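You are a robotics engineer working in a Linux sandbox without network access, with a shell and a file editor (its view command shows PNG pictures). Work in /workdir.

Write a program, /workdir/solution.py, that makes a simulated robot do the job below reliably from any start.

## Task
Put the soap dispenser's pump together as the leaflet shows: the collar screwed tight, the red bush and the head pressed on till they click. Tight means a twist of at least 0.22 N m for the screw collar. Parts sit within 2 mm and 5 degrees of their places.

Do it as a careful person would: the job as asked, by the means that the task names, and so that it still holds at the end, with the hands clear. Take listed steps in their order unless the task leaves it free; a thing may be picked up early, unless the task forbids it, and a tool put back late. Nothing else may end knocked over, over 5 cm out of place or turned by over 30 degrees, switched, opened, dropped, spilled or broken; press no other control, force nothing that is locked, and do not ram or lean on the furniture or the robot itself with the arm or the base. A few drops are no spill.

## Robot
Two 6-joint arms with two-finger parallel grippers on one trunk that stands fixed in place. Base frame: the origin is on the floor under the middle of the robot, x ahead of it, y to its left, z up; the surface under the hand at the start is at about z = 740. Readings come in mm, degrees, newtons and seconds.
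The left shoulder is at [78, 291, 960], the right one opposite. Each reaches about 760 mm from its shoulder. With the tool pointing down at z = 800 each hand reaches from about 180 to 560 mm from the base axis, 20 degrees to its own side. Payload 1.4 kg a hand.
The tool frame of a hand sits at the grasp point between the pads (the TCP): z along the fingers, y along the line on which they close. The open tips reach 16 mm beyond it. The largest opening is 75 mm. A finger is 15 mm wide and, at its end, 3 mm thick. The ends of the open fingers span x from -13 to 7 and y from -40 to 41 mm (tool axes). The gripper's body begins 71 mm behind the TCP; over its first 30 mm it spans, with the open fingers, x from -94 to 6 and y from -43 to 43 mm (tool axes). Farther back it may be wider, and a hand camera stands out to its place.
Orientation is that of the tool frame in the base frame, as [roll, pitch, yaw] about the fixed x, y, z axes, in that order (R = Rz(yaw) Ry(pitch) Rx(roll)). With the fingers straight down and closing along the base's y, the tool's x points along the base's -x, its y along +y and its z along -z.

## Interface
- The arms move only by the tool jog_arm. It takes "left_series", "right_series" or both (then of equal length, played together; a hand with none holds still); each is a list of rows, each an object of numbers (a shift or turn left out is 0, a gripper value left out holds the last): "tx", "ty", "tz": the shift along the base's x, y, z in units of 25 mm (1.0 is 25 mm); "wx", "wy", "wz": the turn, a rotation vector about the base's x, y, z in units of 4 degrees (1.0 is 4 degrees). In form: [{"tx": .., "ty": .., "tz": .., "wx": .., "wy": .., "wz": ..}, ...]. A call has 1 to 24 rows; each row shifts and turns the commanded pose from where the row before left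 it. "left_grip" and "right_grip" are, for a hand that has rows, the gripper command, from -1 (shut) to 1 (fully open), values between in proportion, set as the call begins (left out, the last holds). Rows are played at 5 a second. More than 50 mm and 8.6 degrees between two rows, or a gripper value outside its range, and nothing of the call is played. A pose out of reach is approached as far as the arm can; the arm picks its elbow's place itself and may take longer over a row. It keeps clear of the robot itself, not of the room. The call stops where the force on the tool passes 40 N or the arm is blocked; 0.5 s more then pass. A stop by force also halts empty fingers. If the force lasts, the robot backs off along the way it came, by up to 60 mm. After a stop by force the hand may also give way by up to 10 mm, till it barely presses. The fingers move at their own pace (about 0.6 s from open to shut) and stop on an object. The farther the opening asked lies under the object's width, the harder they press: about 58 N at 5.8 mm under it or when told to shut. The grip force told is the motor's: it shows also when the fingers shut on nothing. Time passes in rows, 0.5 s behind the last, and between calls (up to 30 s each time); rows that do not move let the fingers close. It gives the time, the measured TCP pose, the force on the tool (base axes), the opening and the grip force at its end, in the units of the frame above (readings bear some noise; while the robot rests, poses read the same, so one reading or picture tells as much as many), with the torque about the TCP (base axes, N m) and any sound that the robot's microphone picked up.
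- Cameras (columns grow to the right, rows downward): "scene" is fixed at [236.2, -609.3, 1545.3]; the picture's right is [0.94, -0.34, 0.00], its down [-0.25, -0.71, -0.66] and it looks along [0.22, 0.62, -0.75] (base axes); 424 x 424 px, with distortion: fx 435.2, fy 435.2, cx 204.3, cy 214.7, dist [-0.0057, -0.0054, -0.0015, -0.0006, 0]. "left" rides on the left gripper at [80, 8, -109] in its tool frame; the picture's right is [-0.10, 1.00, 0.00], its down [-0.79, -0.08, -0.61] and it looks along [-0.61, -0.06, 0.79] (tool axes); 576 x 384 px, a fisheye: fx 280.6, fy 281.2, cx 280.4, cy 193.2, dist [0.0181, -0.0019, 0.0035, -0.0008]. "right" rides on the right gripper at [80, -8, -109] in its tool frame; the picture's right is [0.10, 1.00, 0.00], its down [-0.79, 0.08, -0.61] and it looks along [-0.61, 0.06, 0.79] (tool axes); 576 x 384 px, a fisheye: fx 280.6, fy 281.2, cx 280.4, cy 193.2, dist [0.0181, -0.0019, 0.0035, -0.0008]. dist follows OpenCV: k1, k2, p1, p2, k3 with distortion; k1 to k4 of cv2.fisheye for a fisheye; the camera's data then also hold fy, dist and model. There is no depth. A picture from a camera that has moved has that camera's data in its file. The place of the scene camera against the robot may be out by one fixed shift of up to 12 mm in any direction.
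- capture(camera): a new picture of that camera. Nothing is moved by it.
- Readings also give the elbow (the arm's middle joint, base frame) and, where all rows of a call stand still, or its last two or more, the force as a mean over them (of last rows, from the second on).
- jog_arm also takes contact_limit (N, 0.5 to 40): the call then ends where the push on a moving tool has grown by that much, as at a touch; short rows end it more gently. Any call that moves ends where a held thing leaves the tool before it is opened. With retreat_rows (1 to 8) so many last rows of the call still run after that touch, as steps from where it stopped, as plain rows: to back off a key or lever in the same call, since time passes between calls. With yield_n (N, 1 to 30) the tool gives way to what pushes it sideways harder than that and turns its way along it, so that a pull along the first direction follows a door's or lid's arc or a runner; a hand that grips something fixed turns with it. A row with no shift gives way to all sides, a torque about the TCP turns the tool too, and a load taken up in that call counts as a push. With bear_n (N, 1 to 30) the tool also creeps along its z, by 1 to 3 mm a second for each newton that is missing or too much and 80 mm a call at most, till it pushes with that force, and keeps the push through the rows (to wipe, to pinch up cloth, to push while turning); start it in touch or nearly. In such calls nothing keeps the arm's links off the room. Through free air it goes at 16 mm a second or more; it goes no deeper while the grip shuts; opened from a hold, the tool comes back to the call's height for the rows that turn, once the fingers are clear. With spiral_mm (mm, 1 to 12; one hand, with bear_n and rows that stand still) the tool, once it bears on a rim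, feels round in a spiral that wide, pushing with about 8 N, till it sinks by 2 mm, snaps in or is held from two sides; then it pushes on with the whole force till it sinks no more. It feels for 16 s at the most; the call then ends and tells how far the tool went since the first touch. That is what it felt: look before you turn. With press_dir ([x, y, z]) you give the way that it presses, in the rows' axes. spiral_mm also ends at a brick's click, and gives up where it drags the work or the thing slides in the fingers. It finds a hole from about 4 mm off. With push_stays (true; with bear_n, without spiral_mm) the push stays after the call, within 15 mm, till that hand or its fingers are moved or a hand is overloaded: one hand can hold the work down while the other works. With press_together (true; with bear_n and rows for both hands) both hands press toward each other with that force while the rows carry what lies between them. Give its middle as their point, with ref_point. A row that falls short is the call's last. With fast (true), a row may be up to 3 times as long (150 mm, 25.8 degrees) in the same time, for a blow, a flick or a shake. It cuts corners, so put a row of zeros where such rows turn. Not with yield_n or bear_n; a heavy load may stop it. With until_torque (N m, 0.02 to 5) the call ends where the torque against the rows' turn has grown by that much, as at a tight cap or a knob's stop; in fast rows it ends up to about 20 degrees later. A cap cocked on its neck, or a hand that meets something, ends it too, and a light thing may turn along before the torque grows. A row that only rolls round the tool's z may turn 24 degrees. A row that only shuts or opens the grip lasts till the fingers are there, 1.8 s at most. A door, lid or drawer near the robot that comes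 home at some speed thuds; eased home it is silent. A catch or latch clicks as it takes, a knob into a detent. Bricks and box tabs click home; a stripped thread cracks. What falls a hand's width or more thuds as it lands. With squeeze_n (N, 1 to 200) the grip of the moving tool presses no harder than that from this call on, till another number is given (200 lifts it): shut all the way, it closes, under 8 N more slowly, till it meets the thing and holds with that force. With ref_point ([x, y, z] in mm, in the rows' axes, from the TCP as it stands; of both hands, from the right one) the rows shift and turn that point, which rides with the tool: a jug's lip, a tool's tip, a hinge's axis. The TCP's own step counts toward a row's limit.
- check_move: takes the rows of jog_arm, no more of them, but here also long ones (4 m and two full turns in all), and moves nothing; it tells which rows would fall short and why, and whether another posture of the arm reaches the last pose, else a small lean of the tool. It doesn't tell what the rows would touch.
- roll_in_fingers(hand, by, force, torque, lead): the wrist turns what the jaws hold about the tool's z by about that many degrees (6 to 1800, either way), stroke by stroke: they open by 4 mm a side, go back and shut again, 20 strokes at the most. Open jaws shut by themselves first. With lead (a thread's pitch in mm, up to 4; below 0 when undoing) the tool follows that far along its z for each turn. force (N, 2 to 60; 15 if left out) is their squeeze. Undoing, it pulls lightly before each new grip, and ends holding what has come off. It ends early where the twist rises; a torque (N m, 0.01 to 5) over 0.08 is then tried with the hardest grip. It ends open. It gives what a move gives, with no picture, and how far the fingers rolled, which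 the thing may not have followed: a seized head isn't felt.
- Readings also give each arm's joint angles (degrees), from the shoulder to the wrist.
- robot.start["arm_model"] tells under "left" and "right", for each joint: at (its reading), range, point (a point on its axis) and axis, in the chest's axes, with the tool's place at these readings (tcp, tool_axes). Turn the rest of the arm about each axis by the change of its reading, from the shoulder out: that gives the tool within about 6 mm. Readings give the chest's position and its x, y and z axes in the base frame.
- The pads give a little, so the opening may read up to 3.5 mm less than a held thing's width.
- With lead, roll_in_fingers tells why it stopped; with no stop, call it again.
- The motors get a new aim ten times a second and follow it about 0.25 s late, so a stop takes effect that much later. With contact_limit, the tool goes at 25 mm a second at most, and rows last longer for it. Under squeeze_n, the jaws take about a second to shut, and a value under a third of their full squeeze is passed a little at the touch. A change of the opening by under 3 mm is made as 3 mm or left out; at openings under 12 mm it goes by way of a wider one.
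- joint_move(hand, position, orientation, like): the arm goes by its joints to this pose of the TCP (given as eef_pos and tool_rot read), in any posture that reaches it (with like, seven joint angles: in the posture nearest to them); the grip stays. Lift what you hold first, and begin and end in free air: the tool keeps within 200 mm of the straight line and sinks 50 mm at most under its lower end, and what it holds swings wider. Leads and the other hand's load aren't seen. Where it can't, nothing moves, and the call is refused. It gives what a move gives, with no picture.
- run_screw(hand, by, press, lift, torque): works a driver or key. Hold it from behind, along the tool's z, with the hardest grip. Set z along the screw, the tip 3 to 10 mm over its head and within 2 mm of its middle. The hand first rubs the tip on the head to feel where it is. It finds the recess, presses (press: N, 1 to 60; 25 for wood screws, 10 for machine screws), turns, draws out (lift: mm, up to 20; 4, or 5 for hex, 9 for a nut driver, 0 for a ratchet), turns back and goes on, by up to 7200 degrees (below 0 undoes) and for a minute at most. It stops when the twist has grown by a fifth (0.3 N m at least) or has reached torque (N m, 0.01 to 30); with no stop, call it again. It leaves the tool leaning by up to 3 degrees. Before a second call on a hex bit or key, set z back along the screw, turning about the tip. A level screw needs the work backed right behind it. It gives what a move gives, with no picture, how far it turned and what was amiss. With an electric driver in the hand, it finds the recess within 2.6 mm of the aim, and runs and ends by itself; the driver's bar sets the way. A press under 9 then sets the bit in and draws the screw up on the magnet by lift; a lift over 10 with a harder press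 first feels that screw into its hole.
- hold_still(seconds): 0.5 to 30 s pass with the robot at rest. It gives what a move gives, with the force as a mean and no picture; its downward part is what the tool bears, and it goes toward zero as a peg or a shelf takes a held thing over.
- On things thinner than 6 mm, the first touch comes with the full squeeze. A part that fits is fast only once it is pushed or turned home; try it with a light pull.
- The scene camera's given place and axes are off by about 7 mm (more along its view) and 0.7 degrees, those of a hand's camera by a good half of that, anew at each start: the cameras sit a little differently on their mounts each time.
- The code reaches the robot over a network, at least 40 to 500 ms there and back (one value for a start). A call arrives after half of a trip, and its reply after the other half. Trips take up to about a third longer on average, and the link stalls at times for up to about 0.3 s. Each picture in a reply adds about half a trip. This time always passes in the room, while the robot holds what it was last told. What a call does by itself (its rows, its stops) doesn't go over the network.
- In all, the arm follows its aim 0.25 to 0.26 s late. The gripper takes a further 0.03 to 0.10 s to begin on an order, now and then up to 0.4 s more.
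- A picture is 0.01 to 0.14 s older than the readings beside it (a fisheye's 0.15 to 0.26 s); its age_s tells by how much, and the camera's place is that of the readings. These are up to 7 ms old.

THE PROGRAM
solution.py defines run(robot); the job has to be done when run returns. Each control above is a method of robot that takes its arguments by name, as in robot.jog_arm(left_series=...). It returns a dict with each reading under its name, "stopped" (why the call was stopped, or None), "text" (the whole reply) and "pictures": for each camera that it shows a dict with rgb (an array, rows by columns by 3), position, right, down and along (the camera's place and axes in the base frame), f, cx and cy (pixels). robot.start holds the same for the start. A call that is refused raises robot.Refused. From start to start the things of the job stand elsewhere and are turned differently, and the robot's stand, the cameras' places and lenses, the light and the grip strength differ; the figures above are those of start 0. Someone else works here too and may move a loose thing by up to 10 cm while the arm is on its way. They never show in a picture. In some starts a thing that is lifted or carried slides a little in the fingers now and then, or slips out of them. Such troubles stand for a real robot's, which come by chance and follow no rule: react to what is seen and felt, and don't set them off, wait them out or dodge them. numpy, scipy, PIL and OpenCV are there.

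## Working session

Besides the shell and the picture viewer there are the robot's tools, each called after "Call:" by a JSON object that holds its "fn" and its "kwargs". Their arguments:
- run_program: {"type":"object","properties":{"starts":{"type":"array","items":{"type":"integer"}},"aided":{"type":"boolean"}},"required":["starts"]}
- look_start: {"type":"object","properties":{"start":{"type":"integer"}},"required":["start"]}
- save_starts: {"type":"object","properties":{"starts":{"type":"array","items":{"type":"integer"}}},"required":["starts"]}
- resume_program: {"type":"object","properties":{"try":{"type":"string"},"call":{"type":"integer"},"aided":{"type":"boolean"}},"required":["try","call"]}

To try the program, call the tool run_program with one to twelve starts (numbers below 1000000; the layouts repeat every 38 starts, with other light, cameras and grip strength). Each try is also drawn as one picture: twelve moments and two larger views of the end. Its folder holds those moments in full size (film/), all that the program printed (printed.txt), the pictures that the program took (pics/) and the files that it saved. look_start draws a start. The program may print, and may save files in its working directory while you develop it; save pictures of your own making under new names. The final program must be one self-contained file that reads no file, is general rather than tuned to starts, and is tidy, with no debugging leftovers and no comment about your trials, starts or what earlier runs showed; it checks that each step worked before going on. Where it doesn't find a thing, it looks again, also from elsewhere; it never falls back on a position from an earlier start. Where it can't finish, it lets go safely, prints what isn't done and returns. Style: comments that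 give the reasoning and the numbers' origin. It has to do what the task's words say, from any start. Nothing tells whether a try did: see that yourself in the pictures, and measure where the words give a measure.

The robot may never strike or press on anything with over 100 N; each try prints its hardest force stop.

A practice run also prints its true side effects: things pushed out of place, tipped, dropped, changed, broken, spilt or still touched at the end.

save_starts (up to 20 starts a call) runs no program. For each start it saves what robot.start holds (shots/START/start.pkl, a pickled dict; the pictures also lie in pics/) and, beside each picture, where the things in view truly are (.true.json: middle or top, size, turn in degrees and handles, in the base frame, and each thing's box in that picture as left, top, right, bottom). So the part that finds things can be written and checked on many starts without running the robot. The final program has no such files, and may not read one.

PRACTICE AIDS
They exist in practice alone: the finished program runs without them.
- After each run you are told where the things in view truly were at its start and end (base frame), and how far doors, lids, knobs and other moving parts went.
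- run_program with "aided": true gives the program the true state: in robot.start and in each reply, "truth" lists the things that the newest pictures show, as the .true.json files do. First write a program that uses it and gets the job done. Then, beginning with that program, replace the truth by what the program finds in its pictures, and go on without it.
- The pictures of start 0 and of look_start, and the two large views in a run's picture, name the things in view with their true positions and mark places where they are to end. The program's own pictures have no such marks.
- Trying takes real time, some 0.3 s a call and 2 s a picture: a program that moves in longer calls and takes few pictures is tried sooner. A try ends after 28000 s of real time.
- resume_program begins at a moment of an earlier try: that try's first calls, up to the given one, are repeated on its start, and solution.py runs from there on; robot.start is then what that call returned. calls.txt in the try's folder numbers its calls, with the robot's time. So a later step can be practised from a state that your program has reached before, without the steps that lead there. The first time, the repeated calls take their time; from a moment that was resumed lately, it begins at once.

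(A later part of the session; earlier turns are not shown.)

```bash
cd /workdir && cat src/j_hands.py
```

```text
# ======================================================================================
# Taking a thing up, passing it from hand to hand, and setting it down.
# ======================================================================================

# How a thing is held to be put in: the height on it that the fingertips come down to, its width
# there, and the squeeze in N.  The rubber ring would go oval, so it is taken by its wall.
HOLDS = {'bottle': (127, 32, 40), 'ring': (6.3, 7, 12), 'barrel': (65, 31.5, 12),
         'tube': (63, 16, 12), 'ball': (2, 12, 8), 'spring': (22, 17, 12),
         'piston': (52, 9, 20), 'bush': (7.5, 21, 30), 'collar': (8, 41, 20), 'head': (13, 32, 30)}
WALL = 12.5         # from the ring's axis to the middle of the fingers
ACROSS = (3, 33)    # height and width for taking the ring from outside, which only serves to shift it
# What lies on its side or upside down is first taken from its foot, so that the top stays free for
# the other hand: the heights that the fingertips may come up to, and the width there.
SPARES = {'bottle': [(75, 60)], 'ring': [(8.4, 7)], 'barrel': [(45, 21.6), (20, 21.6)], 'tube': [(45, 6)],
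          'spring': [(17, 17)], 'piston': [(36, 9)], 'bush': [(10, 21), (5, 16)], 'collar': [(10, 41)],
          'head': [(10, 16)], 'ball': []}
HOVER = 35.0
STEEPEST = 56       # the most that the fingers may lean from a part's axis while it is put in

Grip = collections.namedtuple('Grip', 'cost arm T width opening')


def hand_on(floor, heading, pitch, aside=0):
    """The tool's pose, in a part's frame, with the lowest corner of the fingertips at `floor`.
    The corner is set off from the part's axis so that the axis crosses the pads."""
    R = hand_turn(heading, pitch)
    corner, sign = ((7, 0, 15.1), -1) if pitch >= 0 else ((-6, 0, 15.1), 1)
    off = sign * np.interp(abs(pitch), (0, 45, 90), (6, 0, -4))
    return pose(turn(heading * EZ) @ (off, aside, floor) - R @ corner, R)


def by_wall(name, width):
    return name == 'ring' and width < 10


def grips_on(name, floor, width, pitches, heading):
    """Tool poses all round a part, and a cost for how far each one's pitch is from the handiest."""
    options = np.array([(heading + h, pitch, aside) for h in range(0, 360, 15) for pitch in pitches
                        for aside in ((WALL, -WALL) if by_wall(name, width) else (0,))])
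    return np.array([hand_on(floor, *option) for option in options]), np.abs(np.abs(options[:, 1] - 5) - 10) / 15


def backed(T, distance):
    """Tool poses drawn back along the fingers."""
    return T @ pose(-distance * EZ)


def hand_balls(side, opening, T):
    balls = arm_balls(side, opening)[6]
    return np.einsum('nij,mj->nmi', T[:, :3, :3], balls[:, :3]) + T[:, None, :3, 3], balls[:, 3]


def openings_for(name, grips, width):
    """Openings to come in with, widest first, each with the grips in which the fingers then pass the
    part's own flanges and spout, and close on nothing else."""
    def passes(opening, back):
        return ball_clearance(*hand_balls('left', opening, backed(grips, back)), [(SHAPES[name], np.eye(4))]) > 0.2

    closes = by_wall(name, width) or passes(width + 3, 0)
    return [(width + play, closes & np.all([passes(width + play, back) for back in (0, 6, 14)], 0)) for play in (14, 8, 4.5)]


def strain(q):
    """A cost that grows as the wrist leaves its middle and the joints near their ends."""
    margin = np.minimum(q - RANGES[:, 0], RANGES[:, 1] - q).min(-1)
    return np.nan_to_num(np.abs(q[..., 4]) / 20 + np.abs(q[..., 5]) / 60 + np.maximum(12 - margin, 0) / 3, nan=np.inf)


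def rise_for(name):
    """How far a thing must rise to come free: the tube's stem is 60 mm deep in its holder."""
    return 72 if name == 'tube' else HOVER


def rate_grips(arms, name, grips, costs, width):
    """Those of the grips with which a hand can get at a thing and lift it, best first."""
    T, rated = arms[0].belief.at(name), []
    openings = openings_for(name, grips, width)
    for arm in arms:
        stages = [backed(T @ grips, back) for back in (0, 6, 18, HOVER)] + [shifted(T @ grips, up * EZ) for up in (15, rise_for(name))]
        q = np.array([arm.motors_for(stage) for stage in stages])
        cost = costs + strain(q).max(0) + norm(T[:2, 3] - SHOULDERS[arm.side][:2]) / 200
        for k, (opening, passes) in enumerate(openings):
            some = np.flatnonzero(passes & np.isfinite(cost))
            room = np.array([clearance(arm, stage[some], opening, [name], mind_other=False) for stage in q])
            tight = np.maximum(6 - room[1:].min(0), 0) + 2 * np.maximum(1.5 - room[0], 0)
            rated += [Grip(cost[i] + 1.5 * k + more, arm, grips[i], width, opening)
                      for i, more, least in zip(some, tight, room.min(0)) if least > 0.3]
    return sorted(rated, key=lambda grip: grip.cost)


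def choose_grip(arms, name):
    """A grip in which the thing can be put in; or else one from which the other hand can take it;
    or else any in which it can be brought to a better place."""
    belief, (floor, width, _) = arms[0].belief, HOLDS[name]
    uphill = np.degrees(np.arctan2(*belief.at(name)[2, 1::-1]))
    direct = rate_grips(arms, name, *grips_on(name, floor, width, range(-35, STEEPEST, 10), uphill), width)
    if direct and direct[0].cost < 14:
        return direct[0]
    spares = []
    for top, span in SPARES[name]:
        grips, costs = grips_on(name, -top, span, range(-90, 91, 10), -uphill)
        spares += rate_grips(arms, name, pose(R=turn(180 * EX)) @ grips, 0 * costs, span)
    rated, tried = [(grip.cost, grip) for grip in direct[:1]], []
    for grip in sorted(spares, key=lambda grip: grip.cost):
        if len(tried) < 25 and len(rated) < 8 and all(angle(grip.T[:3, 2], T[:3, 2]) > 8 or arm is not grip.arm for arm, T in tried):
            tried.append((grip.arm, grip.T))
            rated += [(grip.cost + 5 + taken.cost, grip) for taken, _ in meetings(grip.arm, name, grip.T, grip.width)[:1]]
    if not rated:
        floor, width = ACROSS if name == 'ring' else (floor, width)
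        others = rate_grips(arms, name, *grips_on(name, floor, width, range(-90, 91, 10), uphill), width)
        rated = [(grip.cost, grip) for grip in others + spares]
    if not rated:
        raise Trouble('no hand can get at the ' + name)
    return min(rated, key=lambda pair: pair[0])[1]


def clasp(arm, name, width):
    """The shut fingers leave a thing as it was, but for bringing its axis to their middle.  The
    ring's wall is pinched where it is soft, and the ring tips by up to 13 degrees."""
    belief, held = arm.belief, inverse(arm.tool) @ arm.belief.at(name)
    height = carry(inverse(held), 11 * EZ)[2]
    A = adjoint(inverse(held) @ pose(carry(held, height * EZ)))
    noise = spread(1, 2, 1.5, 8, 4, 5) if by_wall(name, width) else spread(0.3, 4, 0.3, 5, 1.5, 5)
    belief.attach(name, arm.side, A @ noise @ A.T)
    arm.load, arm.width = name, width
    if not by_wall(name, width):
        middle = belief.own(name) @ pose(height * EZ)
        across = middle.T[1, :3]
        H = np.array([np.r_[across, 0, 0, 0] / 0.15, np.r_[0, 0, 0, np.cross(EZ, across)] / 1.0])
        belief.learn(middle, H.T @ H, -H.T @ (middle.T[1, 3] / 0.15, np.degrees(across[2]) / 1.0))


def grasp(name, grip):
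    """Comes in along the fingers, looking on the way, and shuts them on the thing."""
    arm, belief = grip.arm, grip.arm.belief
    log('grasp', name, arm.side, 'cost %.1f' % grip.cost, 'opening', grip.opening, 'pitch %.0f' % angle(-grip.T[:3, 2], EZ))
    arm.fingers(grip.opening)
    travel(arm, arm.motors_for(backed(belief.at(name) @ grip.T, HOVER)))
    planned = belief.at(name)
    for back in (14, 0):
        found = look(arm, [name] + landmarks(belief, name))[name]
        if not found or norm(gap(planned, belief.at(name))[:3]) > 12:
            raise Trouble('the %s is not where it was' % name)
        arm.line(backed(belief.at(name) @ grip.T, back))
    look(arm, [name])
    ok = arm.settle(belief.at(name) @ grip.T, 13 * EZ, across=1.0, along=0.7, tilt=2.5, axis=belief.at(name)[:3, 2])
    log('   at grip', ok, gap(arm.tool, belief.at(name) @ grip.T))
    arm.fingers(0, HOLDS[name][2])
    log('   shut', arm.opening, arm.reply[arm.side + '_grasp_force'])
    # The pads give, so the opening reads up to 3.5 mm less than the width; the ring gives far more.
    if not (-20 if (name, grip.width) == ('ring', ACROSS[1]) else -4) < arm.opening - grip.width < 2.5:
        arm.fingers(grip.opening)
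        raise Trouble('the fingers did not close on the ' + name)
    clasp(arm, name, grip.width)


def sees_load(arm):
    return look(arm, [arm.load])[arm.load]


def check_load(arm):
    if not sees_load(arm):
        raise Trouble('the %s is not in the fingers as it should be' % arm.load)


def take_hold(arms, name):
    """Shuts a hand on a thing.  Returns its arm."""
    grip = choose_grip(arms, name)
    arm = grip.arm
    make_way(arm, arm.motors_for(np.array([backed(arm.belief.at(name) @ grip.T, back) for back in (0, HOVER)])))
    grasp(name, grip)
    return arm


def pick(arms, name):
    arm = take_hold(arms, name)
    arm.line(shifted(arm.tool, rise_for(name) * EZ))
    return arm


def fingertips(arm):
    """The height on the load that the fingers come down to."""
    corners = [(x, y * (arm.opening / 2 + 1), 15.1) for x in (7, -6) for y in (1, -1)]
    return carry(inverse(arm.belief.values[arm.load]), corners)[:, 2].min()


def held_well(arm):
    """Whether the load can be put in as it is held."""
    floor, width, _ = HOLDS[arm.load]
    lean = angle(-arm.belief.values[arm.load][:3, 2], EZ)
    log('   in hand', arm.load, 'lean %.0f tips %.1f opening %.1f' % (lean, fingertips(arm), arm.opening), arm.belief.values[arm.load][:3, 3])
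    return arm.load == 'ball' or lean < STEEPEST + 6 and fingertips(arm) > floor - 5 and arm.opening < width + 3


def meetings(giver, name, given, width):
    """Ways for the other hand to take a part that the giver holds with its tool at `given` in the
    part's frame: a list of (the taker's Grip, the giver's posture), empty if there is none."""
    taker, (floor, taken_width, _) = giver.other, HOLDS[name]
    grips, costs = grips_on(name, floor, taken_width, (0, 15, 30), np.degrees(np.arctan2(*given[1::-1, 1])))

    def hand_gaps(own, other):
        centres, radii = hand_balls(taker.side, own[0], backed(grips, own[1]))
        theirs, sizes = hand_balls(giver.side, other[0], backed(given[None], other[1]))
        return ((cdist(centres.reshape(-1, 3), theirs[0]) - sizes).min(1).reshape(len(grips), -1) - radii).min(1)

    # How the two hands clear each other depends on the grips alone: as the taker comes in and
    # shuts, and as the giver opens and leaves.
    shut = np.min([hand_gaps((taken_width, 0), other) for other in ((width, 0), (width + 7, 0), (width + 7, 15))], 0)
    options = []
    for k, (opening, passes) in enumerate(openings_for(name, grips, taken_width)):
        gaps = np.min([shut] + [hand_gaps((opening, back), (width, 0)) for back in (0, 12, HOVER)], 0)
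        options += [Grip(costs[i] + k + 2 * max(5 - gaps[i], 0), taker, grips[i], taken_width, opening)
                    for i in np.flatnonzero(passes & (gaps > 1))]
    options = sorted(options, key=lambda grip: grip.cost)[:16]
    if not options:
        return []

    # Where they meet is drawn by lot from the space in front of the robot, low places preferred.
    lot = np.random.default_rng(0)
    parts = np.tile(np.eye(4), (12000, 1, 1))
    parts[:, :3, :3] = Rotation.random(len(parts), lot).as_matrix()
    parts[:, :3, 3] = lot.uniform((300, -130, 850), (520, 130, 1020), (len(parts), 3))
    q = np.array([giver.motors_for(backed(parts @ given, back)) for back in (0, HOVER)])
    own = strain(q).max(0) + (parts[:, 2, 3] - 850) / 100
    some = np.argsort(own)[:min(800, np.isfinite(own).sum())]
    theirs = np.array([[taker.motors_for(backed(parts[some] @ grip.T, back)) for grip in options] for back in (0, HOVER)])
    cost = own[some] + strain(theirs).max(0) + [[grip.cost] for grip in options]
    for k, i in zip(*np.unravel_index(np.argsort(cost, None)[:min(300, np.isfinite(cost).sum())], cost.shape)):
        grip, postures = options[k], q[:, some[i]]
        room = min(clearance(arm, stages, OPEN, [name], mind_other=False).min() for arm, stages in ((giver, postures), (taker, theirs[:, k, i])))
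        if room > 20 and apart(*placed_balls(taker, theirs[:, k, i], grip.opening, False), giver, postures[:1], width).min() > 1:
            return [(grip._replace(cost=cost[k, i]), postures[0])]
    return []


def hand_over(giver):
    """Passes the load to the other hand, which takes it the right way round.  Returns whether
    there was a way to."""
    name, taker = giver.load, giver.other
    ways = meetings(giver, name, inverse(giver.belief.values[name]), giver.width)
    if not ways:
        return False
    grip, posture = ways[0]
    make_way(giver, posture[None])
    travel(giver, posture, 25)
    check_load(giver)
    grasp(name, grip)
    giver.load, giver.sag = None, np.zeros(6)
    giver.fingers(giver.width + 7)
    giver.line(backed(giver.tool, HOVER))
    travel(giver, HOME[giver.side])
    return True


def upright_at(arm, R, point):
    """The tool's pose nearest to the rotation R that holds the load upright with its foot at a point."""
    held = arm.belief.values[arm.load]
    R = swing(R @ held[:3, 2], EZ) @ R
    return pose(point - R @ held[:3, 3], R)


def choose_heading(arm, point, rise, skip=()):
    """The hand's best rotation for holding its load upright at a point and `rise` above it."""
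    first = upright_at(arm, arm.tool[:3, :3], point)[:3, :3]
    tools = np.array([upright_at(arm, turn(h * EZ) @ first, point) for h in range(0, 360, 6)])
    q = np.array([arm.motors_for(shifted(tools, up * EZ)) for up in (0, rise)])
    room = np.min([clearance(arm, stage, skip=skip, mind_other=False) for stage in q], 0)
    cost = np.where(room > 3, strain(q).max(0) + np.maximum(12 - room, 0) / 3, np.inf)
    if not np.isfinite(cost.min()):
        raise Trouble('the %s arm cannot bring the %s there' % (arm.side, arm.load))
    return tools[cost.argmin(), :3, :3]


def release(arm, frame, noise, rise=HOVER):
    arm.belief.attach(arm.load, frame, noise)
    play, arm.load = 7 if by_wall(arm.load, arm.width) else 9, None
    arm.fingers(arm.width + play)
    arm.sag = np.zeros(6)
    arm.line(shifted(arm.tool, rise * EZ))


def landing(arm, R, spot):
    """The tool's pose with the rotation R in which the load touches the table at a spot."""
    name = arm.load
    T = pose(R=R) @ arm.belief.values[name]
    return pose(np.r_[spot - carry(T, middle_of(name))[:2], TABLE - carry(T, lowest(name, T))[2]], R)


def choose_landing(arm, spot):
    """The hand's rotation for setting its load down: so that it stands, or else lies flat.  The
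    ring and the collar are so squat that they drop back onto their feet from 45 degrees."""
    name, held = arm.load, arm.belief.values[arm.load]
    pitches = np.arange(-36, 61, 3)
    tilts = angle(np.array([hand_turn(0, pitch) @ held[:3, 2] for pitch in pitches]), EZ)
    falls = np.minimum(tilts * (0.25 if name in ('ring', 'collar') else 1), 13 + np.abs(tilts - 90))
    for k in np.argsort(falls * (name != 'ball') + np.abs(pitches - 15) / 20):
        R = hand_turn(0, pitches[k])
        first = landing(arm, swing(R @ held[:3, 2], EZ) @ R if tilts[k] < 8 else R, spot)
        tools = np.array([pose(np.r_[spot, 0], turn(h * EZ)) @ shifted(first, -np.r_[spot, 0]) for h in range(0, 360, 10)])
        q = np.array([arm.motors_for(shifted(tools, up * EZ)) for up in (0, HOVER)])
        room = np.min([clearance(arm, stage, arm.width + 9, mind_other=False) for stage in q], 0)
        cost = np.where(room > 0.5, strain(q).max(0) + np.maximum(8 - room, 0) / 3, np.inf)
        if np.isfinite(cost.min()):
            return tools[cost.argmin(), :3, :3]
    raise Trouble('the %s arm cannot set the %s down' % (arm.side, name))


def set_down(arm, spot):
    """Puts the load on the table and lets go."""
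    belief, name = arm.belief, arm.load
    R = choose_landing(arm, spot)
    above = arm.motors_for(shifted(landing(arm, R, spot), HOVER * EZ))
    make_way(arm, above[None])
    travel(arm, above, 25)
    look(arm, [name] + landmarks(belief))
    if angle(R @ belief.values[name][:3, 2], EZ) < 15:
        R = upright_at(arm, R, 0 * EZ)[:3, :3]
    goal = landing(arm, R, spot)
    arm.line(shifted(goal, 6 * EZ))
    arm.settle(shifted(goal, 4 * EZ), belief.values[name][:3, 3], across=5, along=2, tilt=1.2)
    arm.line(shifted(goal, -4 * EZ), 3, free=False)
    log('   down', belief.at(name)[:3, 3], 'tilt %.0f' % angle(belief.at(name)[:3, 2], EZ), arm.force)
    release(arm, 'room', spread(3, 3, 2, 2, 2, 2))
```

```bash
cd /workdir && cat src/k_fit.py src/l_screw.py
```

```text
# ======================================================================================
# Putting a part in.
# ======================================================================================

# For each part, as heights of its foot above the bottle's: the rims that it must pass (whose, and
# where), where it is let go, and where it then rests.
BARREL = 77.6
MOUTH, STEM = BARREL + 80.2, 197
SEATS = {'ring': ([('bottle', 142)], 138.5, 136),
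         'barrel': ([('ring', 146)], BARREL + 6, BARREL),
         'tube': ([('barrel', MOUTH), ('barrel', MOUTH - 60)], MOUTH - 62, 24),
         'ball': ([('barrel', MOUTH)], MOUTH - 0.5, 89),
         'spring': ([('barrel', MOUTH)], MOUTH - 20, 94),
         'piston': ([('barrel', MOUTH)], MOUTH - 18, 130),
         'bush': ([('piston', STEM), ('barrel', MOUTH)], MOUTH - 2, MOUTH - 5.8),
         'collar': ([('bottle', 149.5)], 140, 135),
         'head': ([('piston', STEM)], STEM - 3, STEM - 12)}

SLIGHT = {'ring': 2, 'barrel': 2.5, 'piston': 3, 'bush': 0.8, 'collar': 3, 'head': 1.2}


def on_axis(belief, host, height):
    """The point at a height above the bottle's foot that lies over the top of the host."""
    top = carry(belief.at(host), max(solid.high for solid in SHAPES[host]) * EZ)
    return np.r_[top[:2], belief.at('bottle')[2, 3] + height]


def watch(arm, points, postures):
    """Brings the other hand's camera to where it sees the points from the side."""
    helper, points, middle = arm.other, np.array(points), np.mean(points, 0)
    own = bearing(helper, middle)
    q = vantage(helper, points, own + np.arange(-30, 31, 15), own, (150, 180, 220), (15, 25, 35), avoid=postures)
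    if q is None:
        raise Trouble('no place for the second camera')
    travel(helper, q, opening=OPEN)


def foot_levers(arm):
    """How far the load's foot moves in the room for one degree of each joint."""
    foot = arm.belief.values[arm.load][:3, 3]
    return arm.tool[:3, :3] @ (adjoint(pose(-foot)) @ joint_levers(arm.q))[:3]


def foot_height(arm):
    return arm.belief.at(arm.load)[2, 3] - arm.belief.at('bottle')[2, 3]


def wiggle(arm, radius):
    """Draws the load twice round a spiral while it bears lightly on a rim, so that it finds the
    hole.  The wrist gives 5 mm to a newton, so the load's own circles are much smaller."""
    aim, steps = arm.aim, np.arange(22)
    spiral = (radius + steps[:, None] / 7) * np.c_[np.cos(0.6 * steps), np.sin(0.6 * steps)]
    aims = np.tile(aim, (24, 1))
    aims[:22, 3:5] += spiral @ np.linalg.inv(foot_levers(arm)[:2, 3:5]).T
    arm.play(aims)


def sight(arm, host):
    """Looks at the load and its host with both cameras."""
    about = [arm.load, host]
    found = [look(eye, about, steady=['spring']) for eye in (arm.other, arm)]
    for name in about:
        if not any(f[name] for f in found):
            raise Trouble('the %s is not to be seen in its place' % name)


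def enter(arm, R, host, rim, depth):
    """Lines the load up just over a rim, by both cameras, and dips it in."""
    belief, name = arm.belief, arm.load
    for _ in range(3):
        for height in (rim + 8, rim + 4):
            arm.line(upright_at(arm, R, on_axis(belief, host, height)), 6, free=False)
            sight(arm, host)
        # The shoulder alone takes it down, as every joint that moves adds to the scatter.
        way = foot_levers(arm)[:, 1]
        goal = upright_at(arm, R, on_axis(belief, host, rim) + 4 * way / way[2])
        ok = arm.settle(goal, belief.values[name][:3, 3], across=0.4, along=1.8, tilt=1.0, axis=unit(way))
        log('   lined up', ok, belief.at(name)[:3, 3] - on_axis(belief, host, rim), 'tilt %.1f' % angle(belief.at(name)[:3, 2], EZ))
        arm.step_joints(np.eye(6)[1] * (rim - depth - 1.5 - foot_height(arm)) / way[2])
        for radius in (2, 5, 5, None):
            log('   dipped', belief.at(name)[:3, 3] - on_axis(belief, host, rim), arm.force)
            if foot_height(arm) < rim - 0.7 * depth:
                return
            if radius:
                wiggle(arm, radius)
    raise Trouble('the %s does not go into the %s' % (name, host))


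def lower(arm, R, host, height):
    """Takes the load straight down, in steps so short that a snag pushes with a few newtons only."""
    belief, snags = arm.belief, 0
    for step in (6, 9, 12) + (15,) * 7:
        before = foot_height(arm)
        if before < height + 2.5:
            return
        aim = max(before - step, height)
        arm.line(upright_at(arm, R, on_axis(belief, host, aim)), 5, free=False)
        log('   lower', belief.at(arm.load)[:3, 3] - on_axis(belief, host, aim), arm.force)
        if foot_height(arm) > aim + 3:
            snags += 1
            if snags > 2:
                break
            wiggle(arm, 2)
    raise Trouble('the %s is stuck' % arm.load)


def insert(arm):
    """Brings the load over the bottle and as far in as the fingers can take it."""
    belief, name = arm.belief, arm.load
    rims, free, _ = SEATS[name]
    (host, first), (_, last) = rims[0], rims[-1]
    above = STEM + 22 if name == 'collar' else first + 30
    R = choose_heading(arm, on_axis(belief, host, free), above - free, [name, 'bottle'])
    postures = arm.motors_for(np.array([upright_at(arm, R, on_axis(belief, host, h)) for h in (above, last, free)]))
    watch(arm, [on_axis(belief, host, h) for h in (min(first, MOUTH) - 25, first, above - 10)], postures)
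    if not look(arm.other, ['bottle'])['bottle']:
        raise Trouble('the bottle is not where it was')
    travel(arm, postures[0])
    check_load(arm)
    for host, rim in rims:
        if rim < first or name == 'collar':
            lower(arm, R, host, rim + 8)
        if not held_well(arm):
            raise Trouble('the %s has slid in the fingers' % name)
        # Fingers that came down farther on the part than they should would meet the rim.
        stop = free + max(HOLDS[name][0] - 0.5 - fingertips(arm), 0)
        enter(arm, R, host, rim, min(4.5, rim - stop))
    lower(arm, R, host, stop)
    log('   in', belief.at(name)[:3, 3] - on_axis(belief, host, free), arm.force)
    look(arm.other, [name], steady=['spring'])


def press(arm):
    """Pushes the load straight down, harder and harder, till it clicks."""
    q = arm.q
    for force in (4, 8, 12, 16, 20, 25, 30):
        if not arm.clicked:
            aim = q + arm.strain_for(q, force)
            arm.play([*ramp_to(arm.aim, aim, 5), aim, aim, aim])
            log('   press', force, arm.force, arm.belief.at(arm.load)[:3, 3], arm.q - q)
    arm.play(ramp_to(arm.aim, arm.q, 8))


def stand_on_axis(belief, name, height, play):
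    """Takes it that a part stands upright over its host, `play` mm about a height."""
    R = (inverse(belief.at('bottle')) @ belief.at(name))[:3, :3]
    x, y, _ = carry(inverse(belief.at('bottle')), on_axis(belief, SEATS[name][0][-1][0], height))
    belief.put(name, pose((x, y, height), swing(R[:, 2], EZ) @ R), spread(0.6, 0.6, play, 1.5, 1.5, 5), 'bottle')


def peer(arms, name):
    """Looks straight down the barrel's bore.  Returns whether a part shows at its place there."""
    belief = arms[0].belief
    mouth, top = on_axis(belief, 'barrel', MOUTH), on_axis(belief, 'barrel', SEATS[name][2] + SHAPES[name][0].high)
    for arm in arms:
        own = bearing(arm, mouth)
        q = vantage(arm, np.array([mouth, top]), own + np.arange(-60, 61, 20), own, (150, 180), (90,))
        if q is not None:
            make_way(arm, q[None])
            travel(arm, q, opening=OPEN)
            view = arm.photo()
            look(arm, ['barrel', 'bottle'], view)
            spots = on_axis(belief, 'barrel', top[2] - belief.at('bottle')[2, 3]) + np.c_[square(np.arange(-4, 5)), [0] * 81]
            red, _, blue = sample(view.rgb, view.pixel(carry(inverse(camera_of(view)), spots))[None])[0].mean(0)
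            log('   peer', name, (red - blue) / (red + blue + 2), red, blue)
            return ((red - blue) / (red + blue + 2) > 0.17) == (name == 'tube')
    raise Trouble('no place to look down the barrel from')


def seated(arm, name):
    """Whether a part that this arm has left over the bottle sits in its place.  If it shows elsewhere
    on the bottle, the belief has it there; if it shows nowhere, it is forgotten."""
    belief, (_, free, seat) = arm.belief, SEATS[name]
    sunk = name in ('tube', 'ball', 'spring')
    stand_on_axis(belief, name, free if sunk else (2 * seat + free) / 3, 1.5 if sunk else (free - seat) / 2)
    found = [look(eye, ['bottle', name], steady=['spring'])[name] for eye in (arm.other, arm)]
    height, tilt = belief.values[name][2, 3], angle(belief.at(name)[:3, 2], EZ)
    log('   seated', name, found, belief.values[name][:3, 3], 'tilt %.1f' % tilt)
    if sunk and not all(found):
        stand_on_axis(belief, name, seat, 0.5)
        if peer([arm, arm.other], name):
            return True
    if not (all if sunk else any)(found):
        belief.forget(name)
        return False
    return not sunk and (arm.clicked or height < seat + SLIGHT[name] and tilt < 6)


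# ======================================================================================
# Screwing the collar down.
# ======================================================================================

STACK = ['bottle', *SEATS][:-1]
WIDE = 52           # the opening with which the fingers swing back round the collar


def collar_grips(arm, centre, headings, pitches):
    """Postures with the fingers round the collar.  Their tips stay at one height while it sinks."""
    foot = np.r_[centre[:2], TABLE]
    return arm.motors_for(np.array([shifted(hand_on(143, *lean), foot) for lean in np.broadcast(headings, pitches)]))


def longest_run(good):
    edges = np.flatnonzero(np.diff(np.r_[0, good, 0])).reshape(-1, 2)
    return np.arange(*max(edges, key=np.ptp, default=(0, 0)))


def plan_screwing(arm, foot):
    """For a bottle that stands at `foot`: how the other hand can hold its body, and which way and
    how far this one can then turn the collar.  Returns (cost, the turning arm, the holding hand's
    pose, its way back, the stroke's headings, the turning hand's pitch), or just (inf,)."""
    holder = arm.other
    holds = np.array([shifted(hand_on(floor, bearing(holder, foot) + h, pitch), foot) for h in range(-180, 180, 15)
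                      for pitch, floor in ((74, 80), (78, 86), (82, 92), (67, 70), (-70, 80), (-80, 92))])
    backs = -50 * unit(holds[:, :3, 2] * (1, 1, 0))
    drawn = holds.copy()
    drawn[:, :3, 3] += backs
    q = np.array([holder.motors_for(holds), holder.motors_for(drawn)])
    room = np.min([clearance(holder, stage, OPEN, STACK, mind_other=False) for stage in q], 0)
    headings, best = bearing(arm, foot) + np.arange(130, -131, -5), (np.inf,)
    for pitch in (15, 25, 35):
        grips = collar_grips(arm, foot, headings, pitch)
        usable = clearance(arm, grips, WIDE, STACK, mind_other=False) > 10
        balls = placed_balls(arm, np.nan_to_num(grips), WIDE, False)
        for k in np.flatnonzero(room > 4):
            gaps = apart(*balls, holder, q[0, k][None], 62)
            for margin in (8, 14):
                run = longest_run(usable & (gaps > margin))
                cost = 60 / (len(run) + 0.01) + strain(q[:, k]).max() / 4 + max(12 - room[k], 0) / 3 + (margin < 10)
                if len(run) > 7 and cost < best[0]:
                    best = cost, arm, holds[k], backs[k], headings[run], pitch
    return best


def hold_bottle(holder, hold, back):
    belief = holder.belief
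    planned = belief.at('bottle')[:3, 3]
    holder.fingers(OPEN)
    travel(holder, holder.motors_for(shifted(hold, back)))
    for away in (back / 2, 0):
        look(holder, ['bottle'])
        goal = shifted(hold, belief.at('bottle')[:3, 3] - planned + away)
        holder.line(goal)
    holder.settle(goal, 10 * EZ, across=1.0, along=2, tilt=1.5)
    holder.fingers(0, 50)
    log('   holding', holder.opening)
    if abs(holder.opening - 59) > 4:
        raise Trouble('the fingers did not close on the bottle')


def twist(arm):
    """The clockwise twist that an arm's motors put on the collar, and the least of it that the other's take up."""
    return arm.reply[arm.side + '_moment'][2], -arm.reply[arm.other.side + '_moment'][2]


def tighten(arm, room):
    """Winds up the twist, for `room` degrees at most.  Returns whether it reached the mark."""
    arm.fingers(0, 55)
    start = arm.q
    for want in (0.5, 0.7, 0.8, 0.9) + (1.0,) * 8 + (1.2,) * 8:
        arm.play([arm.q + arm.strain_for(arm.q, 5, want)] * 3)
        log('   tighten', want, twist(arm), (arm.q - start)[5])
        if twist(arm)[0] > 0.48 and twist(arm)[1] > 0.3:
            return True
        if norm(gap(arm.frames(start)[6], arm.tool)[3:]) > room:
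            break
    return False


def swing_round(arm, path, end):
    here = norm(path - arm.q).argmin()
    arm.follow(path[np.linspace(here, end, abs(end - here) + 1).round().astype(int)])


def screw(arms):
    """One hand holds the bottle, as it would spin on the table at 0.2 N m; the other turns."""
    belief = arms[0].belief
    foot = belief.at('bottle')[:3, 3]
    plan = min((plan_screwing(arm, foot) for arm in arms), key=lambda plan: plan[0])
    if len(plan) == 1:
        raise Trouble('no room for a hand on the bottle')
    _, arm, hold, back, headings, pitch = plan
    log('screw', plan[0], arm.side, headings[[0, -1]], pitch)
    above = arm.motors_for(shifted(arm.frames(collar_grips(arm, foot, headings, pitch))[:, 6], 60 * EZ))
    entry = np.argmin(np.nan_to_num(strain(above), nan=np.inf))
    travel(arm.other, HOME[arm.other.side])
    travel(arm, above[entry])
    look(arm, ['collar', 'bottle'])
    hold_bottle(arm.other, hold, back)
    path = collar_grips(arm, belief.at('collar')[:3, 3], headings, pitch)
    arm.line(arm.frames(path[entry])[6], opening=WIDE)
    for stroke in range(1500 // int(np.ptp(headings)) + 3):
        swing_round(arm, path, 0)
        if stroke < 3:
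            look(arm, ['collar', 'bottle'])
            path = collar_grips(arm, belief.at('collar')[:3, 3], headings, pitch)
        arm.settle(arm.frames(path[0])[6], 13 * EZ, across=1.2, along=2, tilt=2)
        arm.fingers(0, 20)
        if abs(arm.opening - 40) > 3:
            raise Trouble('the fingers did not close on the collar')
        stopped = arm.follow(path[1:-4], free=False, push=5, until_torque=0.15)
        log('   stroke', stopped, twist(arm))
        tight = (stopped or twist(arm)[0] > 0.2) and tighten(arm, 20)
        arm.relax()
        arm.fingers(WIDE)
        if tight:
            break
    else:
        raise Trouble('the collar does not get tight')
    swing_round(arm, path, entry)
    arm.line(shifted(arm.tool, 55 * EZ))
    arm.other.fingers(OPEN)
    arm.other.line(shifted(arm.other.tool, back))
    belief.loosen('bottle', spread(3, 3, 0, 0, 0, 10))
    belief.put('collar', pose(129 * EZ), spread(0.5, 0.5, 3, 1, 1, 3), 'bottle')
    look(arm.other, ['bottle', 'collar'])
    log('   collar', belief.values['collar'][:3, 3])
    return True
```

```bash
cd /workdir && cat src/f_arm.py src/g_room.py
```

```text
# ======================================================================================
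# Moving an arm.
# ======================================================================================

class Trouble(Exception):
    """A step didn't work; the text says how."""


# Friction stops each motor this far short of its aim, give or take SCATTER (degrees).
DEAD_BAND = np.array([0.19, 0.48, 0.40, 0.28, 0.31, 0.25])
SCATTER = 0.13
STIFFNESS = np.array([80, 80, 80, 10, 10, 10])      # N m a radian, from pressing on the table
OPEN = 75.0


def between(A, B, share):
    """The pose part of the way from A to B, on a straight line."""
    return nudge(A, share * gap(A, B))


def ramp_to(a, b, pace, turning=6.5):
    """Even steps from one posture to another: `pace` mm and `turning` degrees of the tool at most."""
    tools = links(a + (b - a) * np.linspace(0, 1, 5)[:, None])[:, 6]
    steps = np.array([gap(A, B) for A, B in zip(tools, tools[1:])])
    count = int(4 * max(norm(steps[:, :3]).max() / pace, norm(steps[:, 3:]).max() / turning, np.abs(b - a).max() / 40)) + 1
    return a + (b - a) * np.arange(1, count + 1)[:, None] / count


class Arm:
    """Moves are planned in the motors' angles and handed over as rows of tool steps, so that each
    joint's dead band can be made up for by itself."""

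    def __init__(self, side, robot, belief):
        self.side, self.robot, self.belief = side, robot, belief
        self.other, self.grey, self.clicked = None, None, False
        self.load, self.width = None, 0     # what the fingers hold, and how wide it is there
        self.note(robot.start)
        self.aim = self.q.copy()        # where the motors were last told to go
        self.sag = np.zeros(6)          # how far the bottle's weight holds the motors back

    @property
    def q(self):
        return self.belief.motors[self.side]

    @property
    def tool(self):
        return self.belief.at(self.side)

    def note(self, reply):
        """Takes the readings of a reply.  The joint angles are rounded to 0.1 degree, which is
        0.7 mm at the tool, so they are refined by the tool's and the elbow's readings."""
        side, mirror = self.side, 1 if self.side == 'right' else -1
        a = reply[side + '_joint angles']
        rough = np.array([mirror * a[0], a[1], a[3], a[4], mirror * (a[5] - 90), mirror * a[6]])
        roll, pitch, yaw = reply[side + '_tool_rot']
        read = pose(np.subtract(reply[side + '_eef_pos'], SHOULDERS[side]),
                    turn(yaw * EZ) @ turn(pitch * EY) @ turn(roll * EX))
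        elbow = np.subtract(reply[side + '_elbow'], SHOULDERS[side])

        def misses(step):
            frames = links(rough + step)
            off = gap(read, frames[6])
            return np.r_[step / 0.04, off[:3] / 0.1, off[3:] / 0.04, (frames[2, :3, 3] - elbow) / 0.1]

        self.belief.move(side, rough - np.linalg.lstsq(slopes(misses, 6), misses(np.zeros(6)), rcond=None)[0])
        self.opening = reply[side + '_grip_width']
        self.force = np.array(reply.get(side + '_mean force', reply[side + '_wrist_force']))
        self.clicked |= 'snap' in str(reply.get('heard'))
        self.reply = reply

    def motors_for(self, T):
        """The motors' angles that truly put the tool at T (or a stack); NaN where none do."""
        true = joints_for(inverse(self.belief.values[self.side + ' base']) @ T)
        q = true
        for _ in range(2):
            q = q + true - self.belief.true_joints(self.side, q)
        return np.where(((q > RANGES[:, 0]) & (q < RANGES[:, 1])).all(-1, keepdims=True), q, np.nan)

    def frames(self, q):
        return self.belief.values[self.side + ' base'] @ links(self.belief.true_joints(self.side, q))

    def play(self, aims, opening=None, **options):
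        """Sends the motors through the aims, one a row.  Returns whether `until_torque` stopped it;
        any other stop is a trouble."""
        if opening is not None:
            options[self.side + '_grip'] = float(np.clip(2 * opening / OPEN - 1, -1, 1))
        aims = [q for a, b in zip([self.aim, *aims], aims) for q in ramp_to(a, b, 44, 7.5)]
        for first in range(0, len(aims), 24):
            batch = np.array([self.aim, *aims[first:first + 24]])
            tools = links(batch)[:, 6]
            steps = [np.r_[(B - A)[:3, 3] / 25, turn_vector(B[:3, :3] @ A[:3, :3].T) / 4]
                     for A, B in zip(tools, tools[1:])]
            rows = [dict(zip(('tx', 'ty', 'tz', 'wx', 'wy', 'wz'), step.tolist())) for step in steps]
            self.note(self.robot.jog_arm(**{self.side + '_series': rows}, **options))
            self.aim = batch[-1]
            # After a stop, or a row that fell short, the robot's own aim is about where the arm is.
            why = self.reply['stopped'] or 'short by' in self.reply['text'] and 'a pose was out of reach'
            if why:
                self.aim = self.q
                if 'torque grew' in why:
                    return True
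                raise Trouble(why.split(';')[0])
        return False

    def relax(self):
        """Stops pushing on whatever the hand touches."""
        self.play([self.q + self.sag] * 3)

    def make_up(self, short):
        """The robot adds up the steps to an aim of its own, which drifts from ours by some millimetres.
        That shows in what the motors fall short by, unless the bottle's weight is the cause."""
        if self.load == 'bottle':
            self.sag = self.sag + np.clip(0.5 * short, -1, 1)
        else:
            self.aim = self.aim - 0.3 * np.clip(short, -0.5, 0.5)

    def strain_for(self, q, push, twist=0.0):
        """How far beyond the postures q the motors must aim to push the load straight down with
        `push` N, and to twist it clockwise with `twist` N m.  Aiming lower would not do: the
        wrist is so much softer than the arm that the hand would swerve."""
        point = self.belief.values[self.load][:3, 3] if self.load else 15 * EZ
        levers = adjoint(pose(-point)) @ joint_levers(q)
        down = -self.frames(q)[6, 2, :3]
        return np.degrees((np.degrees(push * down @ levers[:3]) / 1000 + twist * down @ levers[3:]) / STIFFNESS)

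    def follow(self, path, pace=30.0, free=True, push=0.0, **options):
        """Goes through motor angles, `pace` mm a row at most, leading each joint by its dead band.
        Unless it is meant to touch something, the arm has to get there."""
        aims = []
        for a, b in zip([self.q, *path], path):
            way = np.clip((b - a) / 0.1, -1, 1)
            aims += [q + self.sag + way * DEAD_BAND + (push and self.strain_for(q, push)) for q in ramp_to(a, b, pace)]
        stopped = self.play(aims + aims[-1:], **options)
        if free:
            short = path[-1] - self.q
            missed = (joint_levers(self.q) @ short) / (2 if self.load == 'bottle' else 1)
            if norm(missed[:3]) > 18 or norm(missed[3:]) > 4:
                log('SHORT', self.side, path[-1], self.q, self.other.q)
                self.relax()
                self.aim = self.q + self.sag
                raise Trouble('the %s arm fell short of its aim' % self.side)
            self.make_up(short * (np.abs(b - a) > 0.3))
        return stopped

    def straight(self, goal, start=None):
        """Motor angles along the straight line to the tool pose `goal`."""
        start = self.tool if start is None else start
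        step = gap(start, goal)
        count = int(max(norm(step[:3]) / 10, norm(step[3:]) / 5)) + 1
        return self.motors_for(np.array([between(start, goal, k / count) for k in range(1, count + 1)]))

    def line(self, goal, pace=15.0, **options):
        path = self.straight(goal)
        if np.isnan(path).any():
            raise Trouble('a straight move leaves the reach of the arm')
        return self.follow(path, pace, **options)

    def step_joints(self, change):
        """A small move of some joints, while the others rest in the middle of their dead bands."""
        way, start = np.sign(change), self.q
        change = change + (way * SLACK + self.belief.slack[self.side]) * (way != 0)
        aim = start + change + self.sag + way * DEAD_BAND
        self.play([(self.aim + aim) / 2, aim])
        self.make_up(start + change - self.q)

    def settle(self, goal, tip, across=0.4, along=1.0, tilt=1.0, axis=EZ, tries=10):
        """Brings the tool's point `tip` to where it is in the pose `goal`, within tolerances across
        and along an axis of the room.  Every joint that moves adds its scatter, so each step
        takes the few joints that promise the least error.  Returns whether it got there."""
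        to_axis = swing(axis, EZ)
        for attempt in range(tries + 1):
            T = self.tool
            into = to_axis @ T[:3, :3]
            weigh = np.diag(1 / np.array([across, across, along, tilt, tilt, 5 * tilt]))
            weigh = weigh @ np.kron(np.eye(2), into) @ adjoint(pose(-tip))
            miss = weigh @ gap(T, goal)
            if max(norm(miss[:2]), abs(miss[2]), norm(miss[3:])) < 1:
                return True
            if attempt == tries:
                return False
            levers, best = weigh @ joint_levers(self.q), (np.inf, None)
            for chosen in (np.arange(1, 64)[:, None] >> np.arange(6)) % 2 > 0:
                A, change = levers[:, chosen], np.zeros(6)
                change[chosen] = np.linalg.solve(A.T @ A + 1e-3 * np.eye(chosen.sum()), A.T @ miss)
                # Scatter counts half: an unlucky step can be taken again.
                cost = norm(miss - levers @ change) ** 2 + 0.5 * SCATTER ** 2 * np.sum(A * A)
                best = min(best, (cost, change), key=lambda option: option[0])
            self.step_joints(best[1])

    def fingers(self, opening, squeeze=None):
        options = {} if squeeze is None else {'squeeze_n': squeeze}
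        self.play([self.aim] * (1 if squeeze is None else 6), opening, **options)

    def photo(self):
        picture = self.robot.capture(camera=self.side)['pictures'][self.side]
        return self.develop(picture)

    def develop(self, picture):
        """A View that also remembers who took it, and in which posture."""
        view = View(picture, self.grey)
        view.arm, view.q = self, self.q
        view.hands = gripper(self.opening), (gripper(self.other.opening), self.other.tool)
        return view


# ======================================================================================
# Keeping clear: the arms as balls, against the things as the belief has them.
# ======================================================================================

STAND = [box('grey', (-200, 165), (-380, 380), (0, 905), 200)] + [
    cup('grey', 75, 0, 895, 1020, (x, y, 0)) for x, y, _ in SHOULDERS.values()]
FAR = 40.0          # clearances are told up to this
LOT = np.random.default_rng(0)


def finger_balls(opening):
    """Balls (x, y, z, radius) that fill the two fingers, in the tool's frame."""
    balls = []
    for z in (14.5, 12, 9, 5, 0, -6, -13, -22, -33, -46):
        radius = np.interp(z, (-58, -13, 16), (11, 3.1, 1.3))
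        near, far = np.interp(z, (-58, 16), (9.5, 7)) - radius, np.interp(z, (-58, 16), (-68, -5.5)) + radius
        y = opening / 2 + radius + np.interp(z, (-58, 16), (2, 0))
        for x in np.linspace(near, far, int((near - far) / max(2 * radius, 4)) + 2):
            balls += [(x, y, z, radius), (x, -y, z, radius)]
    return np.array(balls)


def arm_balls(side, opening):
    """Balls round an arm, by link: the fingers, their roots, the plate that these run on, the motor
    and the camera on its bracket.  They are a little larger than the things they stand for."""
    roots = [(x, y, -63, 13.5) for x in np.linspace(-84, -1, 7) for y in (opening / 2 + 15, -opening / 2 - 15)]
    plate = [(x, y, -85, 19) for x in np.linspace(-79, -9, 4) for y in np.linspace(-29, 29, 4)]
    motor = [(-44, 0, -115, 38), (-44, 0, -145, 40)]
    camera = [(x, MOUNTS[side][1, 3], z, radius) for x, z, radius in ((84, -113, 26), (55, -128, 12), (30, -130, 12), (5, -130, 12))]
    return {1: np.array([(0, 0, z, 50) for z in (180, 220)]),
            2: np.array([(0, 0, z, 48) for z in (0, 65, 130, 190, 252)]),
            4: np.array([(0, 0, 0, 48)]),
            6: np.vstack([finger_balls(opening), roots, plate, motor, camera])}


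def load_balls(name):
    """Balls round a carried thing, in its own frame."""
    balls = []
    for solid in SHAPES[name]:
        if isinstance(solid, Round):
            ends = min(solid.radius / 2, (solid.high - solid.low) / 2)
            heights = np.linspace(solid.low + ends, solid.high - ends, int((solid.high - solid.low) / 10) + 2)
            balls += [(0, 0, z, solid.radius) for z in heights]
        else:
            balls += [(*corner, 3) for corner in solid.corners]
    return np.array(balls)


def placed_balls(arm, q, opening, with_load):
    """Centres (posture, ball, xyz) and radii of an arm's balls for a stack of postures."""
    frames, sets = arm.frames(q), arm_balls(arm.side, opening)
    if with_load and arm.load:
        balls = load_balls(arm.load)
        sets[6] = np.vstack([sets[6], np.c_[carry(arm.belief.values[arm.load], balls[:, :3]), balls[:, 3]]])
    centres = [np.einsum('nij,mj->nmi', frames[:, k, :3, :3], balls[:, :3]) + frames[:, k, None, :3, 3]
               for k, balls in sets.items()]
    return np.concatenate(centres, 1), np.concatenate([balls[:, 3] for balls in sets.values()])


def ball_clearance(centres, radii, bodies):
    """The least distance, for each row of balls, to the bodies [(solids, pose)]."""
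    out = np.full(centres.shape[:2], FAR)
    radii = np.broadcast_to(radii, out.shape)
    for solids, T in bodies:
        back = inverse(T)
        for solid in solids:
            near = norm(centres - carry(T, solid.middle)) < solid.extent + radii + FAR
            if near.any():
                out[near] = np.minimum(out[near], solid.distance(carry(back, centres[near])) - radii[near])
    return out.min(1)


def standing(belief, skip=()):
    """The things that aren't in a hand, as (solids, pose)."""
    return [(SHAPES[name], belief.at(name)) for name in SHAPES if {None, *SIDES, *skip}.isdisjoint(belief.chain(name))]


def clearance(arm, q, opening=None, skip=(), with_load=False, mind_other=True):
    """How far the arm stays from everything, in each of a stack of postures (-FAR if NaN)."""
    out, real = np.full(len(q), -FAR), ~np.isnan(q).any(1)
    if real.any():
        centres, radii = placed_balls(arm, q[real], arm.opening if opening is None else opening, with_load)
        least = np.minimum((centres[..., 2] - radii).min(1) - TABLE,
                           ball_clearance(centres, radii, standing(arm.belief, skip) + [(STAND, np.eye(4))]))
        out[real] = np.minimum(least, apart(centres, radii, arm.other, arm.other.q[None]) if mind_other else FAR)
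    return out


def apart(centres, radii, other, q, opening=None):
    """The least distance of each row of balls to the other arm in the postures q."""
    theirs, sizes = placed_balls(other, q, other.opening if opening is None else opening, False)
    if other.load and opening is None:
        theirs, sizes = placed_balls(other, q, other.opening, True)
    gaps = cdist(centres.reshape(-1, 3), theirs.reshape(-1, 3)) - np.tile(sizes, len(q))
    return (gaps.min(1).reshape(len(centres), -1) - radii).min(1)


def route(arm, goal, room=14.0):
    """Postures that take the arm and its load to the posture `goal`, `room` mm clear of everything
    (less close to either end, if it begins or ends in a tight place).  None if there is no way."""
    ends = np.array([arm.q, goal])
    tight, tools = clearance(arm, ends, with_load=True), arm.frames(ends)[:, 6]

    def clear(q):
        away = norm(arm.frames(q)[:, 6, None, :3, 3] - tools[:, :3, 3])
        return clearance(arm, q, with_load=True) >= np.minimum(room, (tight - 1.5 + 0.1 * away).min(1))

    def free(a, b):
        q = a + (b - a) * np.linspace(0, 1, int(np.abs(b - a).max() / 1.2) + 2)[:, None]
        return clear(np.vstack([q[1:3], q[::7], q[-3:]])).all() and clear(q).all()

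    if free(*ends):
        return [goal]
    # Stops on the way: drawn up or back from either end, and scattered round the ends and home.
    # The shortest way over them is tried, and a leg that proves blocked is struck out.
    drawn = np.array([shifted(T, d * way) for T in tools for d in (20, 50, 90, 140)
                      for way in (EZ, -T[:3, 2], unit(EZ - T[:3, 2]))])
    raised = [q + (0, -lift, fold, lift - fold, 0, 0) for q in ends for lift, fold in ((10, 0), (20, 0), (25, 20), (40, 30))]
    scattered = LOT.normal([*ends, HOME[arm.side]], (20, 12, 15, 20, 20, 20), (40, 3, 6))
    stops = np.clip(np.vstack([arm.motors_for(drawn), raised, HOME[arm.side], *scattered]), *RANGES.T)
    stops = np.vstack([ends, stops[clear(stops)]])
    legs, tried = cdist(*[stops * (1, 1, 0.8, 0.5, 0.4, 0.15)] * 2) ** 1.2 + 8, set()
    while len(tried) < 400:
        before = dijkstra(legs, indices=1, return_predecessors=True)[1]
        way = [0]
        while before[way[-1]] >= 0:
            way.append(before[way[-1]])
        if way[-1] != 1:
            return None
        for a, b in zip(way, way[1:]):
            if (a, b) not in tried:
                tried.add((a, b))
                if not free(stops[a], stops[b]):
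                    legs[a, b] = legs[b, a] = np.inf
                    break
        else:
            return list(stops[way[1:]])
    return None


def bearing(arm, point):
    """The direction of a point from an arm's shoulder."""
    x, y, _ = point - SHOULDERS[arm.side]
    return np.degrees(np.arctan2(y, x))


def hand_turn(heading, pitch):
    """The hand with its fingers down, then swung forward by `pitch`, seen to face `heading`."""
    return turn(heading * EZ) @ turn(-pitch * EY) @ np.diag([-1.0, 1, -1])


# Where an arm waits: above its own side of the table, clear of the middle.
HOME = {side: joints_for(pose((250, 40 * sign, 60), hand_turn(0, 15))) for side, sign in zip(SIDES, (1, -1))}


def travel(arm, goal, pace=35.0, opening=None):
    """Takes the arm to a posture by a free way; there the fingers go to `opening`.  If there is no
    way, the other arm goes home first; failing that, a narrower way will do."""
    if np.isnan(goal).any():
        raise Trouble('a place is out of reach of the %s arm' % arm.side)
    if norm(goal - arm.q) > 1.5:
        path = route(arm, goal)
        if path is None:
            away = route(arm.other, HOME[arm.other.side])
            if away is not None:
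                arm.other.follow(away, pace)
            path = route(arm, goal) or route(arm, goal, 7.0)
        if path is None:
            raise Trouble('no free way for the %s arm' % arm.side)
        arm.follow(path, pace)
    if opening is not None and abs(opening - arm.opening) > 2:
        arm.fingers(opening)


def make_way(arm, postures):
    """Sends the other arm home if it is near where this one is going."""
    if apart(*placed_balls(arm, postures, OPEN, True), arm.other, arm.other.q[None]).min() < 35:
        travel(arm.other, HOME[arm.other.side])
```

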